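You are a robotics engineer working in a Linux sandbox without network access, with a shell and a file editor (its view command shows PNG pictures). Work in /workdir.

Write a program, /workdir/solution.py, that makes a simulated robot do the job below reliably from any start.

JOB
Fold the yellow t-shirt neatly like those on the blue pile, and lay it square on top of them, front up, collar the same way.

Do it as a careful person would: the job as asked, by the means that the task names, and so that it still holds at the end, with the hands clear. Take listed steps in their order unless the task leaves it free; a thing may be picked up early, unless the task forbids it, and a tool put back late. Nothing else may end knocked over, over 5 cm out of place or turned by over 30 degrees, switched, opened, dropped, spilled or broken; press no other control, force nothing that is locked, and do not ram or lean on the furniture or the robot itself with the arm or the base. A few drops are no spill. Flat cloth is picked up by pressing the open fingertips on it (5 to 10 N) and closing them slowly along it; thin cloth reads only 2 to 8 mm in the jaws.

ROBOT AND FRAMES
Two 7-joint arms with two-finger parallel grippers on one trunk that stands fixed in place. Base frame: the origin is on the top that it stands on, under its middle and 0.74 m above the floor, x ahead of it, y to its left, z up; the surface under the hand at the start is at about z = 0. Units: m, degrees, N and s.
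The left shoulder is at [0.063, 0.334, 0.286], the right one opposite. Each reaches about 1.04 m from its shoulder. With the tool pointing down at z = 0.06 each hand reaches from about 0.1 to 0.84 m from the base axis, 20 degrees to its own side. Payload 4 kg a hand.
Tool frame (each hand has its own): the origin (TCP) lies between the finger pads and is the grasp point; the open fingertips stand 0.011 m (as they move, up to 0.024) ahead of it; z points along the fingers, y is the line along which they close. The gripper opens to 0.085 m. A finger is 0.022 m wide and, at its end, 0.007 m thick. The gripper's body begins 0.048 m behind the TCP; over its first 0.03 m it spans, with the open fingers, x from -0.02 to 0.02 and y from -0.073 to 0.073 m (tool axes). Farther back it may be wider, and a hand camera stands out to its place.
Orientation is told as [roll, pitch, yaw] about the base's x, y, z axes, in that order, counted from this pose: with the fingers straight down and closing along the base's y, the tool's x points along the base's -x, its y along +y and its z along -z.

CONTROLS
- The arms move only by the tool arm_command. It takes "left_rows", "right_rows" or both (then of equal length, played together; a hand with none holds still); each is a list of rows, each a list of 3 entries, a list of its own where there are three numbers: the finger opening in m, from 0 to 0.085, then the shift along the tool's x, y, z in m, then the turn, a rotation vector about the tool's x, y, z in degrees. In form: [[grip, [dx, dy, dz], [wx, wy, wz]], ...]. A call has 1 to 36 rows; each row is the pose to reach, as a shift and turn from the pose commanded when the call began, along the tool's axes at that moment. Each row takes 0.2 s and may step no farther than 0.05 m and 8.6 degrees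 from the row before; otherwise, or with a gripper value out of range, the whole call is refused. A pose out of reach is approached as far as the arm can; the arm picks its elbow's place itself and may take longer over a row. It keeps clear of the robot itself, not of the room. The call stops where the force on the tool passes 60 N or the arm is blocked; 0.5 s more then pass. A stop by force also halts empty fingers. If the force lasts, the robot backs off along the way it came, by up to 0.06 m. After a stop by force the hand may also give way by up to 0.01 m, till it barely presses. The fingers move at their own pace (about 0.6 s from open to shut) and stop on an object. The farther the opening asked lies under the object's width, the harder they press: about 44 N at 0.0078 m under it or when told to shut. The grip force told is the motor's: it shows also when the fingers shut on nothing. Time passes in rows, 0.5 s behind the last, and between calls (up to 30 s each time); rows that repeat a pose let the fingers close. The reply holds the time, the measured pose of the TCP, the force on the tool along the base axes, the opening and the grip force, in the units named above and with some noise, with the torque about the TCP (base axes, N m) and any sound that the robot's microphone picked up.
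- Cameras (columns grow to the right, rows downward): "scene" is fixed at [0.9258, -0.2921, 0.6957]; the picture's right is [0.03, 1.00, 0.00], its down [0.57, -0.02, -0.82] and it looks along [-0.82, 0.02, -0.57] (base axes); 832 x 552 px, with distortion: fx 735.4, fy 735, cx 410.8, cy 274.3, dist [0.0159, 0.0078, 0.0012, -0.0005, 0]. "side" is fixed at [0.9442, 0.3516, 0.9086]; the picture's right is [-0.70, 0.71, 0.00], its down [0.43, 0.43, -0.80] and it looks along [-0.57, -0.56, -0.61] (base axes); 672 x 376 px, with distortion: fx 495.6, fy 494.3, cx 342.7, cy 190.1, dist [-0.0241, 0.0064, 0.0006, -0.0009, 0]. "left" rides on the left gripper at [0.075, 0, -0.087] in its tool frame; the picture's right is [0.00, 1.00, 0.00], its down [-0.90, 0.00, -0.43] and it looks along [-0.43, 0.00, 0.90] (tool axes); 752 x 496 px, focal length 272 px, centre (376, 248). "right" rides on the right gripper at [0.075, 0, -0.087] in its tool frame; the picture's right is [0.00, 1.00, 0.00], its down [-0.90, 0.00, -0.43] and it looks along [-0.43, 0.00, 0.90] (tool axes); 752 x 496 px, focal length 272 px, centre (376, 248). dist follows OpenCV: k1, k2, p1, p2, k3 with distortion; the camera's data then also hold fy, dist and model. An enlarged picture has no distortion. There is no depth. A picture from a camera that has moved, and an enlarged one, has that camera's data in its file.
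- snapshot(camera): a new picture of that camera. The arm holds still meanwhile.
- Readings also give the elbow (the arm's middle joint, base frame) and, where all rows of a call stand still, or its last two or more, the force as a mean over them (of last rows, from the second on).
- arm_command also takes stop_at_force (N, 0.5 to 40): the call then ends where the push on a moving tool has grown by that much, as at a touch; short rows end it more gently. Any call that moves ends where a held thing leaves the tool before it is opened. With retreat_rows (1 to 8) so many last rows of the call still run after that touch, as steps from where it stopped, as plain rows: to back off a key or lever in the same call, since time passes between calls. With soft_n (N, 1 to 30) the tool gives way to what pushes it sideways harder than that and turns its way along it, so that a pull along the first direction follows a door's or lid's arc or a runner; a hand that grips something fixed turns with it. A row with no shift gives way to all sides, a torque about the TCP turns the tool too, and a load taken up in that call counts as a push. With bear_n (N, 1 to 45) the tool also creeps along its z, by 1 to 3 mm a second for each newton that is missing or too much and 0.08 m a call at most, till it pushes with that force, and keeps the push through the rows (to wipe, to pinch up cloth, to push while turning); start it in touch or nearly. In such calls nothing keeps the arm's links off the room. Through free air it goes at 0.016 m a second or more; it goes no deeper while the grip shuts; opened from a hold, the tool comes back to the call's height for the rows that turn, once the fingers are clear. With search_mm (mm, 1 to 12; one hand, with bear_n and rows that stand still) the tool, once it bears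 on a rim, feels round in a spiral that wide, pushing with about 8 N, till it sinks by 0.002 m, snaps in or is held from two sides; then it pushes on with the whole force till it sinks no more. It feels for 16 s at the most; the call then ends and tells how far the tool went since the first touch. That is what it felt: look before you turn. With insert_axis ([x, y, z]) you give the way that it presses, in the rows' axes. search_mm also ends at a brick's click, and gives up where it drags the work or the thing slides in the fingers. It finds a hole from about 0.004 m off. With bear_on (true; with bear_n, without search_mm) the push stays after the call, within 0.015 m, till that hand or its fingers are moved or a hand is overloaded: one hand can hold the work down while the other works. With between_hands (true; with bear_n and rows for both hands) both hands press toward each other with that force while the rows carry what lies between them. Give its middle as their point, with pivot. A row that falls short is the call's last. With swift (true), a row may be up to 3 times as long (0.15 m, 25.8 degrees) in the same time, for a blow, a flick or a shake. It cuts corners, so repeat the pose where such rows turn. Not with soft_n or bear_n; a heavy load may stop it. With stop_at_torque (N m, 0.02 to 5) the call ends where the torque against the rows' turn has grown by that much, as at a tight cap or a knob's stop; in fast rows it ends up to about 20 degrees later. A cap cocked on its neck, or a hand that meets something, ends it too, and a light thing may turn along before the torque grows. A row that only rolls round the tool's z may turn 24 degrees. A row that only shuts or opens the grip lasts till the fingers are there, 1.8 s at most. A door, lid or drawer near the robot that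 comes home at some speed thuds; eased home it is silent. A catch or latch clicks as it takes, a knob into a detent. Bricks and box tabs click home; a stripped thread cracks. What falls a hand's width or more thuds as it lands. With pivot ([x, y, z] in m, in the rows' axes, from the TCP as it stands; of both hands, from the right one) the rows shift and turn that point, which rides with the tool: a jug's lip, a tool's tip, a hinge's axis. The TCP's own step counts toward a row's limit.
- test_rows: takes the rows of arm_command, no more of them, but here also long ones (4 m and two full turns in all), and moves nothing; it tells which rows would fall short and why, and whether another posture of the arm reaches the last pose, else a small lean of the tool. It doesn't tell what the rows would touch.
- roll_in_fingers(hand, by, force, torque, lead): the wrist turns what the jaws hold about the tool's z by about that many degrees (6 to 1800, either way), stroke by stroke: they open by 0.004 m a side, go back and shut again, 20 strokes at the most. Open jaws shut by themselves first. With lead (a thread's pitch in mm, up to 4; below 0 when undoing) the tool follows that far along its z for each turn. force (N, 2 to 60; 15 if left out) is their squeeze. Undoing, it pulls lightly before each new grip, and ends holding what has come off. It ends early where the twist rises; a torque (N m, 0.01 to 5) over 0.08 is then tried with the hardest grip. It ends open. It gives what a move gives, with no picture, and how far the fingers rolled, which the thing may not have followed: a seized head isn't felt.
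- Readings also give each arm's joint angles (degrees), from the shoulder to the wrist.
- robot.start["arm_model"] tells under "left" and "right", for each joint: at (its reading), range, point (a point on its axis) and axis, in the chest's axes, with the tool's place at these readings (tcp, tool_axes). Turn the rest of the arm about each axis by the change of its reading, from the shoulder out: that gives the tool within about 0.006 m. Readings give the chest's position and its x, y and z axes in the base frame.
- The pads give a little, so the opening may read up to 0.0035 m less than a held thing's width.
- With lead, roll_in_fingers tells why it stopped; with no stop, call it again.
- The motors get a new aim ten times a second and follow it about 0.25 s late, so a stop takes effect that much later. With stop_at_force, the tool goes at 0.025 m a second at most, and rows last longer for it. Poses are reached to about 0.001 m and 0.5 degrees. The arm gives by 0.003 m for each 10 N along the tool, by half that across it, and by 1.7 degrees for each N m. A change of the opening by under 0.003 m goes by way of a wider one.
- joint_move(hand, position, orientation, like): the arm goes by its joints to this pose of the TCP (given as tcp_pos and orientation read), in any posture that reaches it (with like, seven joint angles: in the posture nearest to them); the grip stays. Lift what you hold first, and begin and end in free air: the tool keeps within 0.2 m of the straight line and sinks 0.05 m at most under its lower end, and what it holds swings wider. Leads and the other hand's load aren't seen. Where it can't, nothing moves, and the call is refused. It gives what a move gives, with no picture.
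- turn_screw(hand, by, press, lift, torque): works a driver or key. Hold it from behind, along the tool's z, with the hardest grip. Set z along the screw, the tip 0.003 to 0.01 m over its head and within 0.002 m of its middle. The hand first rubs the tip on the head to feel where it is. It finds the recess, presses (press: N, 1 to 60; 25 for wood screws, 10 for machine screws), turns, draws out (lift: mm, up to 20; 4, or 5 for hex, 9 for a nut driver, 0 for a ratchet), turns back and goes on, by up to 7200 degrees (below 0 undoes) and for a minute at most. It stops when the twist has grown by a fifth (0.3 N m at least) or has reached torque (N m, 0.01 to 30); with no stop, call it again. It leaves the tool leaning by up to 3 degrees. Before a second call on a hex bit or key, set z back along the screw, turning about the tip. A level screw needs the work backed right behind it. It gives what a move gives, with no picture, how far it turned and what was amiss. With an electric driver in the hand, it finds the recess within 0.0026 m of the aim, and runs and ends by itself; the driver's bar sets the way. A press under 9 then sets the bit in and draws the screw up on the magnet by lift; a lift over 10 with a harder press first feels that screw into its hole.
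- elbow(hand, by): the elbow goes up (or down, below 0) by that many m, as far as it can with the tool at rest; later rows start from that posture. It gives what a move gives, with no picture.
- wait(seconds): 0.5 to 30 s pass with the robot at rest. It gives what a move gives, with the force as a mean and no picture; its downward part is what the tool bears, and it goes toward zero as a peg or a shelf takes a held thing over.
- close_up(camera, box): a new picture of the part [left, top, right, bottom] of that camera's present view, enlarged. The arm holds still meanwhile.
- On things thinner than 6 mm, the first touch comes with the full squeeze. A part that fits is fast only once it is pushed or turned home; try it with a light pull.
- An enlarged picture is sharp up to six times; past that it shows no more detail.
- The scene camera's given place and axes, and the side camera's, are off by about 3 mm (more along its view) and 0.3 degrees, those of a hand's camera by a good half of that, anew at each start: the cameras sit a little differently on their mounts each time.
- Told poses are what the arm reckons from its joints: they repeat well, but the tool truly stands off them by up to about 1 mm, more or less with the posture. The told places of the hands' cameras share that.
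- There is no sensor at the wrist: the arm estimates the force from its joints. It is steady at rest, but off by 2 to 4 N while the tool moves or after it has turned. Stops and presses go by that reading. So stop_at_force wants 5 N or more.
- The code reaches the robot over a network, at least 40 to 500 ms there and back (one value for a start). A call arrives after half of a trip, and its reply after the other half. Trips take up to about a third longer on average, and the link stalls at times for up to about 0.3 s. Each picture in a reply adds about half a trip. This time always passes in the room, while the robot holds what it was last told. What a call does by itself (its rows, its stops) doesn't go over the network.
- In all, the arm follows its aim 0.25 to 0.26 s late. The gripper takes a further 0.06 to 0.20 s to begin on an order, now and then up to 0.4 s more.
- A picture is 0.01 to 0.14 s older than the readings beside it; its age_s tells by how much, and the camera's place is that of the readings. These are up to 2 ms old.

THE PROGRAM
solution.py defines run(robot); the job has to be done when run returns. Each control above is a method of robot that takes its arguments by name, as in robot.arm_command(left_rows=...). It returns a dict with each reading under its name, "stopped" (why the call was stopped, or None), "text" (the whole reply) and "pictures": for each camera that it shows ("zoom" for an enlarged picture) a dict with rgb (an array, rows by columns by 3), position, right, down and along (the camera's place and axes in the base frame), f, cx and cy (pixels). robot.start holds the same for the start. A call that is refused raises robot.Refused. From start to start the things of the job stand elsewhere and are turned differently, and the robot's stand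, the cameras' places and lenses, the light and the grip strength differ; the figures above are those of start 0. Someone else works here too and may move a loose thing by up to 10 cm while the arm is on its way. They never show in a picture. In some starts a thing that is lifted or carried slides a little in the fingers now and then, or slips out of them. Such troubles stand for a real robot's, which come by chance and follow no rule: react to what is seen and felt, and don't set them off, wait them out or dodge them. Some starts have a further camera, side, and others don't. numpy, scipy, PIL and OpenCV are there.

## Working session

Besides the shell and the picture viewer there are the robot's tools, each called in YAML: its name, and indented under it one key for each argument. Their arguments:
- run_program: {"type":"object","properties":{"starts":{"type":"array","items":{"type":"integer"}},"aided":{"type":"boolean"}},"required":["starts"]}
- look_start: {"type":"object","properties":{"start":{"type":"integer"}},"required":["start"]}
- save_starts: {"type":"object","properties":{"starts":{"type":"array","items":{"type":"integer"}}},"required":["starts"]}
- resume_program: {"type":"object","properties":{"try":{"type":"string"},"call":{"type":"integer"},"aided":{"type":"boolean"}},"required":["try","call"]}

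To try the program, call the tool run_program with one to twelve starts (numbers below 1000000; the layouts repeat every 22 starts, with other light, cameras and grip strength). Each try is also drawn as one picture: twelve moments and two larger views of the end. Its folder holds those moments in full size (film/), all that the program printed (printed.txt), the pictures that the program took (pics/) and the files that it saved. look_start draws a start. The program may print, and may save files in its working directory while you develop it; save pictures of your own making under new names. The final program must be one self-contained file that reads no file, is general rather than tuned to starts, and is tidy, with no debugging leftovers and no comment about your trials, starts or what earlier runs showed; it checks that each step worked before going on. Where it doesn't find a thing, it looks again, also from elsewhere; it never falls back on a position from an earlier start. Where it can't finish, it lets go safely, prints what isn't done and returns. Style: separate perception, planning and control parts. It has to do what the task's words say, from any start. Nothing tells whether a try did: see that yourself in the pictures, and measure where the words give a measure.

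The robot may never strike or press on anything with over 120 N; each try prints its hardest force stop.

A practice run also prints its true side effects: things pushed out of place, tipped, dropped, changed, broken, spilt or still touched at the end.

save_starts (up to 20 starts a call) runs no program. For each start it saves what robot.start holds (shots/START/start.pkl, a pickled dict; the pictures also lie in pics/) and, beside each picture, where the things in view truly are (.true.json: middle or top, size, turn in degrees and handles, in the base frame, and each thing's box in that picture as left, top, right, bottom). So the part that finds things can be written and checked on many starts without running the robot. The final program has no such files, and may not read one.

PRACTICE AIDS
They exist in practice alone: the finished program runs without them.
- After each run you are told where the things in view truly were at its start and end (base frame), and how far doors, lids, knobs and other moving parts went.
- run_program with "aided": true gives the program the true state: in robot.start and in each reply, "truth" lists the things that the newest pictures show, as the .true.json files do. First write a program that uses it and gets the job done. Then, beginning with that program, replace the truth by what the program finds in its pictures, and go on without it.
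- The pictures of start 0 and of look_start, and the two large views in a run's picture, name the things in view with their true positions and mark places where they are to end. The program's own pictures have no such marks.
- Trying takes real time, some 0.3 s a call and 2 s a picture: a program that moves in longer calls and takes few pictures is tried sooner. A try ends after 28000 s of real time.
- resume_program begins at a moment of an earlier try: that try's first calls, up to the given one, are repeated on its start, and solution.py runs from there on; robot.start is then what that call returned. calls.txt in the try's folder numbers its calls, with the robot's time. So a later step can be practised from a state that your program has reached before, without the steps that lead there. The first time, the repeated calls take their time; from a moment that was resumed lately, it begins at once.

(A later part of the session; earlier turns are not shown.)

```bash
cd /workdir; cat src/e_arms.py src/f_job.py
```

```text
# ---------------------------------------------------------------------------
# Control: the arms
# ---------------------------------------------------------------------------

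class Setback(Exception):
    """A step did not work out."""


class Arms:
    """Moves the tools through poses and keeps track of where they are."""

    ROW_SHIFT, ROW_TURN, ROWS_PER_CALL = 0.048, 8.4, 36

    def __init__(self, robot):
        self.robot = robot
        self.readings = robot.start
        chest = np.array(robot.start["chest position"])
        self.chains = {hand: Chain(robot.start["arm_model"][hand], chest) for hand in HANDS}
        self.poses = {hand: self.measured(hand, min(self.gap(hand), OPEN)) for hand in HANDS}

    def gap(self, hand):
        return self.readings[f"{hand}_finger_gap"]

    def holds(self, hand):
        return self.poses[hand].grip == SHUT and self.gap(hand) > 0.0007

    def measured(self, hand, grip):
        axes = Rotation.from_euler("xyz", self.readings[f"{hand}_orientation"], degrees=True).as_matrix() @ FINGERS_DOWN
        lean = unit(heading(axes[:, 2])) * np.degrees(np.arctan2(norm(axes[:2, 2]), -axes[2, 2]))
        pose = Pose(self.readings[f"{hand}_tcp_pos"], heading(-(tilt(lean).T @ axes)[:, 0]), grip, lean)
        chain, joints = self.chains[hand], self.readings[f"{hand}_joint angles"]
        return replace(pose, yaw=nearest_turn(pose.yaw, chain.bearing(pose) + 180 + joints[6] * chain.axes[0, 2]))

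    def reachable(self, hand, pose):
        return self.chains[hand].leaned(pose) or pose

    def picture(self, hand):
        self.readings = self.robot.snapshot(camera=hand)
        for t in self.readings.get("truth", []):  # dev
            if "yellow" in t["name"]: log("    truth", {k: v for k, v in t.items() if k not in ("name", "box")})  # dev
        return self.readings["pictures"][hand]

    def path(self, start, goal, step):
        """For each hand the poses, one a row, that lead from its start to its goal."""
        count = max(1, *(int(np.ceil(max(norm(goal[hand].position - start[hand].position) / step,
                                         abs(goal[hand].yaw - start[hand].yaw) / self.ROW_TURN))) for hand in start))
        while count < 150:
            path = {hand: [self.reachable(hand, start[hand].towards(goal[hand], row / count))
                           for row in range(1, count)] + [goal[hand]] for hand in start}
            if all(angle_between(a.axes, b.axes) <= self.ROW_TURN
                   for hand in start for a, b in zip([start[hand]] + path[hand], path[hand])):
                return path
            count += 1 + count // 8
        raise Setback("the arms cannot follow the way")

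    def move(self, *legs, step=ROW_SHIFT):
        """Passes through the legs, each a pose for one hand or both."""
        start = {hand: self.poses[hand] for hand in HANDS if any(hand in leg for leg in legs)}
        paths = {hand: [] for hand in start}
        for leg in legs:
            goal = {hand: self.reachable(hand, leg[hand]) if hand in leg else start[hand] for hand in start}
            for hand, poses in self.path(start, goal, step).items():
                paths[hand] += poses
            start = goal
        for first in range(0, max(map(len, paths.values())), self.ROWS_PER_CALL):
            self.play({hand: poses[first:first + self.ROWS_PER_CALL] for hand, poses in paths.items()})

    def rows(self, hand, poses):
        origin, back = self.poses[hand].position, self.poses[hand].axes.T
        return [[float(np.clip(pose.grip, SHUT, OPEN)), (back @ (pose.position - origin)).tolist(),
                 Rotation.from_matrix(back @ pose.axes).as_rotvec(degrees=True).tolist()] for pose in poses]

    def play(self, paths):
        self.readings = self.robot.arm_command(**{f"{hand}_rows": self.rows(hand, paths[hand]) for hand in paths})
        goals = {hand: poses[-1] for hand, poses in paths.items()}
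        self.poses.update(goals); self.report("rows %d" % max(map(len, paths.values())))  # dev
        reached = {hand: self.measured(hand, goal.grip) for hand, goal in goals.items()}
        short = any(norm(reached[hand].position - goal.position) > 0.02 for hand, goal in goals.items())
        if self.readings["stopped"] or short or "out of reach" in self.readings["text"]:
            self.poses.update(reached)
            raise Setback(f"a move ended early ({self.readings['stopped'] or 'out of reach'})")
        self.poses.update(goals)

    def swing(self, hand, pose):
        """Brings an empty hand to the pose by way of its joints, with the elbow up."""
        pose = replace(self.reachable(hand, pose), grip=self.poses[hand].grip)
        orientation = Rotation.from_matrix(pose.axes @ FINGERS_DOWN).as_euler("xyz", degrees=True)
        try:
            self.readings = self.robot.joint_move(hand=hand, position=pose.position.tolist(),
                                                  orientation=orientation.tolist(),
                                                  like=self.chains[hand].posture(pose).tolist())
        except self.robot.Refused:
            log("swing refused", traceback.format_exc()[-300:])  # dev
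            self.move({hand: pose})
        else:
            self.poses[hand] = self.measured(hand, pose.grip) if self.readings["stopped"] else pose
            self.report("swing")  # dev

    def report(self, tag):  # dev
        r = self.readings  # dev
        who = "/".join(f.name for f in traceback.extract_stack()[:-1] if f.filename == __file__ and f.name not in ("run", "play", "move"))  # dev
        log(f"[{who} {tag}] t={r['clock']:.1f} wall={time.time() - T0:.0f}" + (f" STOP={r['stopped']}" if r["stopped"] else ""))  # dev
        for h in HANDS:  # dev
            log("   ", h[0], np.array(r[h + "_tcp_pos"]), "yaw %.0f" % self.poses[h].yaw, np.round(self.poses[h].lean), "F", r[h + "_ft_force"], "gap", r[h + "_finger_gap"], r[h + "_grasp_force"], "q", np.round(r[h + "_joint angles"]).astype(int), "err %.4f" % norm(self.poses[h].position - r[h + "_tcp_pos"]))  # dev
        extra = [l for l in r["text"].split("\n") if l and not l.startswith(("left_", "right_", "chest", "clock")) and "joints allow" not in l]  # dev
        if extra: log("    NOTE", extra)  # dev


# ---------------------------------------------------------------------------
# Control: the job
# ---------------------------------------------------------------------------

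class Missed(Setback):
    """A step failed before it disturbed the shirt, so it can simply be tried again."""


class Job:
    def __init__(self, robot):
        self.arms = Arms(robot)
        self.chains = self.arms.chains
        self.start_pictures = [robot.start["pictures"][hand] for hand in HANDS if hand in robot.start["pictures"]]
        self.edge = self.pile = self.place = None
        self.next_hold = None

    # Looking

    def view(self, hand, target, height):
        """A picture of the table round the target, taken with the other hand out of the way unless it holds on."""
        other = RIGHT if hand == LEFT else LEFT
        leg = {hand: view_pose(self.chains[hand], target, height)}
        if self.arms.poses[other].grip != SHUT:
            y = max(target[1] + 0.35, 0.1) if other == LEFT else min(target[1] - 0.35, -0.3)
            leg[other] = Pose([0.36, y, 0.33], 180, OPEN)
        self.arms.move(leg)
        return self.arms.picture(hand)

    def cloth_in(self, picture, level=CLOTH_LEVEL):
        cloth = Cloth(TopView(picture, level), self.edge)
        if not cloth.found:
            raise Setback("the shirt is not where it should be")
        return cloth

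    def look(self, hand, target, height, level=CLOTH_LEVEL):
        """The shirt near the target; a second look is taken if the first one does not show all of it."""
        cloth = self.cloth_in(self.view(hand, target, height), level)
        if not cloth.whole and norm(cloth.centre - target) > 0.03:
            cloth = self.cloth_in(self.view(hand, cloth.centre, max(height, 0.42)), level)
        return cloth

    def survey(self):
        """Finds the table's edge and measures the pile."""
        self.arms.swing(LEFT, Pose([0.36, 0.2, 0.38], 180, OPEN, (-5, 0)))
        self.arms.swing(RIGHT, Pose([0.36, -0.3, 0.42], 180, OPEN, (-3, 0)))
        pictures = self.start_pictures + [self.arms.picture(hand) for hand in (RIGHT, LEFT)]
        edges = [edge for edge in map(find_table_edge, pictures) if edge]
        pile = measure_pile(pictures)
        for hand, target in ((LEFT, (0.3, 0.0)), (LEFT, (0.3, 0.45)), (LEFT, (0.5, 0.2)), (RIGHT, (0.4, -0.6))):
            if pile and edges:
                break
            pictures.append(self.view(hand, target, 0.42))
            edges += filter(None, [find_table_edge(pictures[-1])])
            pile = measure_pile(pictures)
        if not (pile and edges):
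            raise Missed("the pile or the table's edge is not to be seen")
        pictures.append(self.view(LEFT, pile.centre, 0.33))
        self.edge, self.pile = np.median(edges), measure_pile(pictures)
        log("edge", edges, "pile", self.pile)  # dev

    def locate_pile(self):
        for shift in ((0, 0), (0, 0.12), (0.08, -0.1), (-0.08, 0)):
            pile = find_pile(self.view(LEFT, self.pile.centre + shift, 0.38), self.pile.height)
            if pile and pile.length * pile.width > 0.85 * self.pile.length * self.pile.width:
                self.pile = pile
                log("pile", pile)  # dev
                return True
        return False

    def find_shirt(self):
        for hand, target in ((RIGHT, self.place.middle), (RIGHT, (0.3, -0.65)), (LEFT, self.pile.centre)):
            cloth = Cloth(TopView(self.view(hand, target, 0.42)), self.edge)
            if cloth.found:
                return self.look(RIGHT, cloth.centre, 0.28 if cloth.area < 0.05 else 0.42)
        raise Missed("the shirt is not to be seen")

    # Gripping

    def pinch(self, cloth, pinches):
        """Takes hold of the cloth, after a last look whether it still lies as it did."""
        if not all(pinches.values()):
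            raise Setback("the place to grip is out of reach")
        log("pinch", pinches)  # dev
        self.arms.move({hand: pinch.pose(0.1, pinch.opening) for hand, pinch in pinches.items()})
        hand, pinch = list(pinches.items())[-1]
        if not cloth.unmoved_at(pinch.point, TopView(self.arms.picture(hand), cloth.view.level)):
            raise Missed("the shirt has moved")
        self.arms.move(*(dict(zip(pinches, poses)) for poses in zip(*(pinch.approach() for pinch in pinches.values()))))
        if not all(map(self.arms.holds, pinches)):
            self.release(pinches)
            raise Missed("the fingers shut on nothing")

    def carry(self, *legs, **options):
        self.arms.move(*legs, **options)
        if any(self.arms.poses[hand].grip == SHUT and not self.arms.holds(hand) for hand in HANDS):
            raise Setback("the shirt slipped out of the fingers")

    def release(self, hands, away=(0, 0)):
        opened = {hand: replace(self.arms.poses[hand], grip=AJAR) for hand in hands}
        self.arms.move(opened, *({hand: pose.shifted(at(away, z)) for hand, pose in opened.items()} for z in (0.02, 0.11)))

    def let_go(self):
        """Lays down whatever is held and takes both hands up and clear."""
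        holding = [hand for hand in HANDS if self.arms.holds(hand)]
        for hand in HANDS:
            if hand not in holding[-1:]:
                with suppress(Setback):
                    self.release([hand])
                self.arms.swing(hand, Pose([0.36, 0.25 if hand == LEFT else -0.65, 0.33], 180))
        for hand in holding[-1:]:
            with suppress(Setback):
                self.arms.move(*self.place.set_down([hand]))
            with suppress(Setback):
                self.release([hand])
            self.arms.swing(hand, Pose([0.36, self.arms.poses[hand].position[1], 0.33], 180))

    # The steps

    def take_sleeve(self):
        """Draws the shirt out along the table, by one end after the other, until the right hand has a sleeve."""
        self.place = Workplace(self.edge, self.pile, self.chains[RIGHT].shoulder)
        for _ in range(6):
            cloth = self.find_shirt()
            pinch, is_sleeve = first_hold(self.chains[RIGHT], cloth, self.next_hold, self.edge, self.pile)
            self.pinch(cloth, {RIGHT: pinch})
            self.next_hold = None
            self.locate_pile()
            self.place = Workplace(self.edge, self.pile, self.chains[RIGHT].shoulder)
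            aside = Pose([0.36, self.place.end + 0.28, 0.33], 180, OPEN)
            self.carry({RIGHT: pinch.pose(0.18, SHUT), LEFT: aside}, *self.place.draw_out())
            if is_sleeve:
                return
            self.release([RIGHT])
            self.next_hold = np.array([self.place.middle[0], self.place.end])
        raise Setback("no sleeve came free")

    def spread(self):
        """Takes the other sleeve too and lays the body out flat."""
        cloth = self.cloth_in(self.view(LEFT, self.place.middle + (0, 0.15), 0.25))
        cuff = find_far_cuff(cloth, self.arms.poses[RIGHT].position[:2])
        log("far cuff", cuff)  # dev
        self.pinch(cloth, {LEFT: plan_pinch(self.chains[LEFT], cuff_point(cuff), cuff.out, 170)})
        self.carry(*self.place.spread_by_sleeves())
        self.release([RIGHT])

    def turn_over(self):
        """Takes the hem corner under the held sleeve and lays the shirt face down."""
        cloth = self.cloth_in(self.view(RIGHT, self.place.middle + (0.08, 0), 0.28))
        hem = find_hem(cloth, unit(0))
        log("hem", hem)  # dev
        if not hem:
            raise Setback("the hem does not lie straight")
        self.pinch(cloth, {RIGHT: plan_pinch(self.chains[RIGHT], hem[1].point(*HEM_HOLD), hem[1].out, 180)})
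        self.carry(*self.place.turn_over(self.pile.width / 2))

    def far_side(self, cloth):
        side = find_side(cloth, self.place.far_side.up, self.place.far_side.out)
        log("side", side, "want", self.place.far_side)  # dev
        if not side or cloth.print_shows:
            raise Setback("the shirt does not lie flat on its face")
        return side

    def fold_near_side(self):
        """Draws the shirt in until the far sleeve is on the table, then lays the held side over the back."""
        goal = self.place.far_side
        side = self.far_side(self.cloth_in(self.arms.picture(LEFT)))
        for _ in range(3):
            at_hem, at_sleeve = ((side.point(HALF_BODY, up) - goal.corner) @ goal.out for up in (0.0, 0.3))
            log("drag", at_hem, at_sleeve)  # dev
            if at_sleeve < 0.008:
                break
            sleeve, hem = (self.arms.poses[hand].position for hand in HANDS)
            pull = np.array([-0.3, 0, 0.85])
            self.carry(self.place.side_hold(sleeve + min(at_sleeve, 0.07) * pull, hem + np.clip(at_hem, 0, 0.07) * pull))
            side = self.far_side(self.cloth_in(self.arms.picture(LEFT)))
        held = {hand: Pinch(side.point(-across, up), heading(-side.out) + slant, heading(side.up) + slant, lean)
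                for hand, (across, up), slant, lean in ((LEFT, SLEEVE_HOLD, 30, (-5, -10)), (RIGHT, HEM_HOLD, 0, UPRIGHT))}
        self.carry(*fold_legs(held, side.point(-self.pile.width / 2, 0), -side.out, 0.012, start=90), step=0.035)
        self.release(HANDS, 0.015 * side.out)

    def fold_far_side(self):
        """Pulls the shirt clear of the robot by its far side and lays that side over the back."""
        cloth = self.look(RIGHT, self.place.far_side.point(0.07, LENGTH / 2), 0.42)
        side = self.far_side(cloth)
        cuff = find_sleeve(cloth, side)
        widths = np.array([norm(cloth.rim(side.point(0, up), -side.out) - side.point(0, up)) for up in np.linspace(0.04, 0.38, 8)])
        log("cuff", cuff, cuff and side.coordinates(cuff.tip), "half widths", widths)  # dev
        if not cuff or np.abs(widths - self.pile.width / 2).max() > 0.045:
            raise Setback("the first fold is not straight")
        pinches = {LEFT: plan_pinch(self.chains[LEFT], cuff_point(cuff), cuff.out, 90),
                   RIGHT: plan_pinch(self.chains[RIGHT], side.point(*HEM_HOLD), side.out, 90)}
        self.pinch(cloth, pinches)
        goal = Side(np.array([self.place.near_fold_x + widths.mean() + HALF_BODY, side.point(0, 0)[1]]), unit(90), unit(0))
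        goal.corner[0] = max(goal.corner[0], side.corner[0], side.point(HALF_BODY, 0.3)[0])
        turn = 90 - heading(side.up)
        pulled = {hand: replace(pinch, point=goal.point(*side.coordinates(pinch.point)), out=pinch.out + turn,
                                yaw=pinch.yaw + turn) for hand, pinch in pinches.items()}
        hinge = goal.point(self.pile.width / 2 + 0.6 * (self.pile.width / 2 - widths.mean()), 0)
        self.carry({hand: pinch.pose(0.012, SHUT) for hand, pinch in pulled.items()},
                   *fold_legs(pulled, hinge, goal.out, 0.016), step=0.035)
        self.release(HANDS, -0.015 * goal.out)
        self.expected = goal.point(0, LENGTH / 2)

    def fold_in_half(self):
        """Lays the hem on the shoulders."""
        cloth = self.look(RIGHT, self.expected, 0.33, 0.008)
        strip = fitted_box(cloth, unit(90))
        log("strip", strip, strip.beyond(cloth.outline))  # dev
        if abs(strip.width - self.pile.width) > 0.04 or abs(strip.length - LENGTH) > 0.05:
            raise Setback("the sides are not folded to the pile's width")
        left = normal(strip.up)
        inner = cloth.rim(cloth.rim(strip.point(0, strip.width / 2 - 0.025), -strip.up) + 0.022 * strip.up - 0.03 * left, left)
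        outer = cloth.rim(cloth.rim(strip.point(0.04 - strip.length / 2, 0), -left) + 0.024 * left, -strip.up)
        pinches = {LEFT: plan_pinch(self.chains[LEFT], inner - INSET * left, left, 90, 0, -30, 0.001),
                   RIGHT: plan_pinch(self.chains[RIGHT], outer + INSET * strip.up, -strip.up, 180, 0, 8, 0.001)}
        self.pinch(cloth, pinches)
        self.carry(*fold_legs(pinches, strip.point(-0.003, 0), -strip.up, 0.026), step=0.04)
        self.release(HANDS, 0.015 * strip.up)
        self.expected = strip.point(strip.length / 4, 0)

    def lay_on_pile(self):
        if not self.locate_pile():
            raise Missed("the pile is not to be seen")
        cloth = self.look(RIGHT, self.expected, 0.28, 0.012)
        bundle = fitted_box(cloth, unit(90))
        log("bundle", bundle, bundle.beyond(cloth.outline))  # dev
        self.arms.picture("scene")  # dev
        pinches = bundle_pinches(bundle, cloth, self.pile)
        self.pinch(cloth, pinches)
        legs = pile_legs(pinches, bundle, self.pile)
        self.carry(*legs[:3], step=0.04)
        self.arms.picture("scene"); self.arms.picture(LEFT); self.arms.picture(RIGHT)  # dev
        self.carry(*legs[3:], step=0.03)
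        self.release(HANDS, 0.01 * self.pile.up)

    def check(self):
        cloth = self.look(LEFT, self.pile.centre, 0.33, self.pile.height + 0.01)
        log("result", self.pile.beyond(cloth.outline), fitted_box(cloth, self.pile.up), cloth.print_shows)  # dev
        self.arms.picture("scene")  # dev


def run(robot):
    job = Job(robot)
    global VARIANT  # dev
    VARIANT = [(0.05, 0.017, 12, 0.002), (0.04, 0.014, 0, 0.002), (0.06, 0.021, 10, 0.001)][int(abs(robot.start["right_tcp_pos"][0]) * 1000) % 3]  # dev
    log("variant", VARIANT)  # dev
    steps = [job.survey, job.take_sleeve, job.spread, job.turn_over, job.fold_near_side, job.fold_far_side,
             job.fold_in_half, job.lay_on_pile, job.check]
    index = setbacks = 0
    while index < len(steps):
        try:
            log("=====", steps[index].__name__)  # dev
            steps[index]()
            index += 1
        except Setback as setback:
            print(f"Setback in {steps[index].__name__}: {setback}.")
            log(f"Setback in {steps[index].__name__}: {setback}.")  # dev
            setbacks += 1
            if not isinstance(setback, Missed) or setbacks > 3: return  # dev
```

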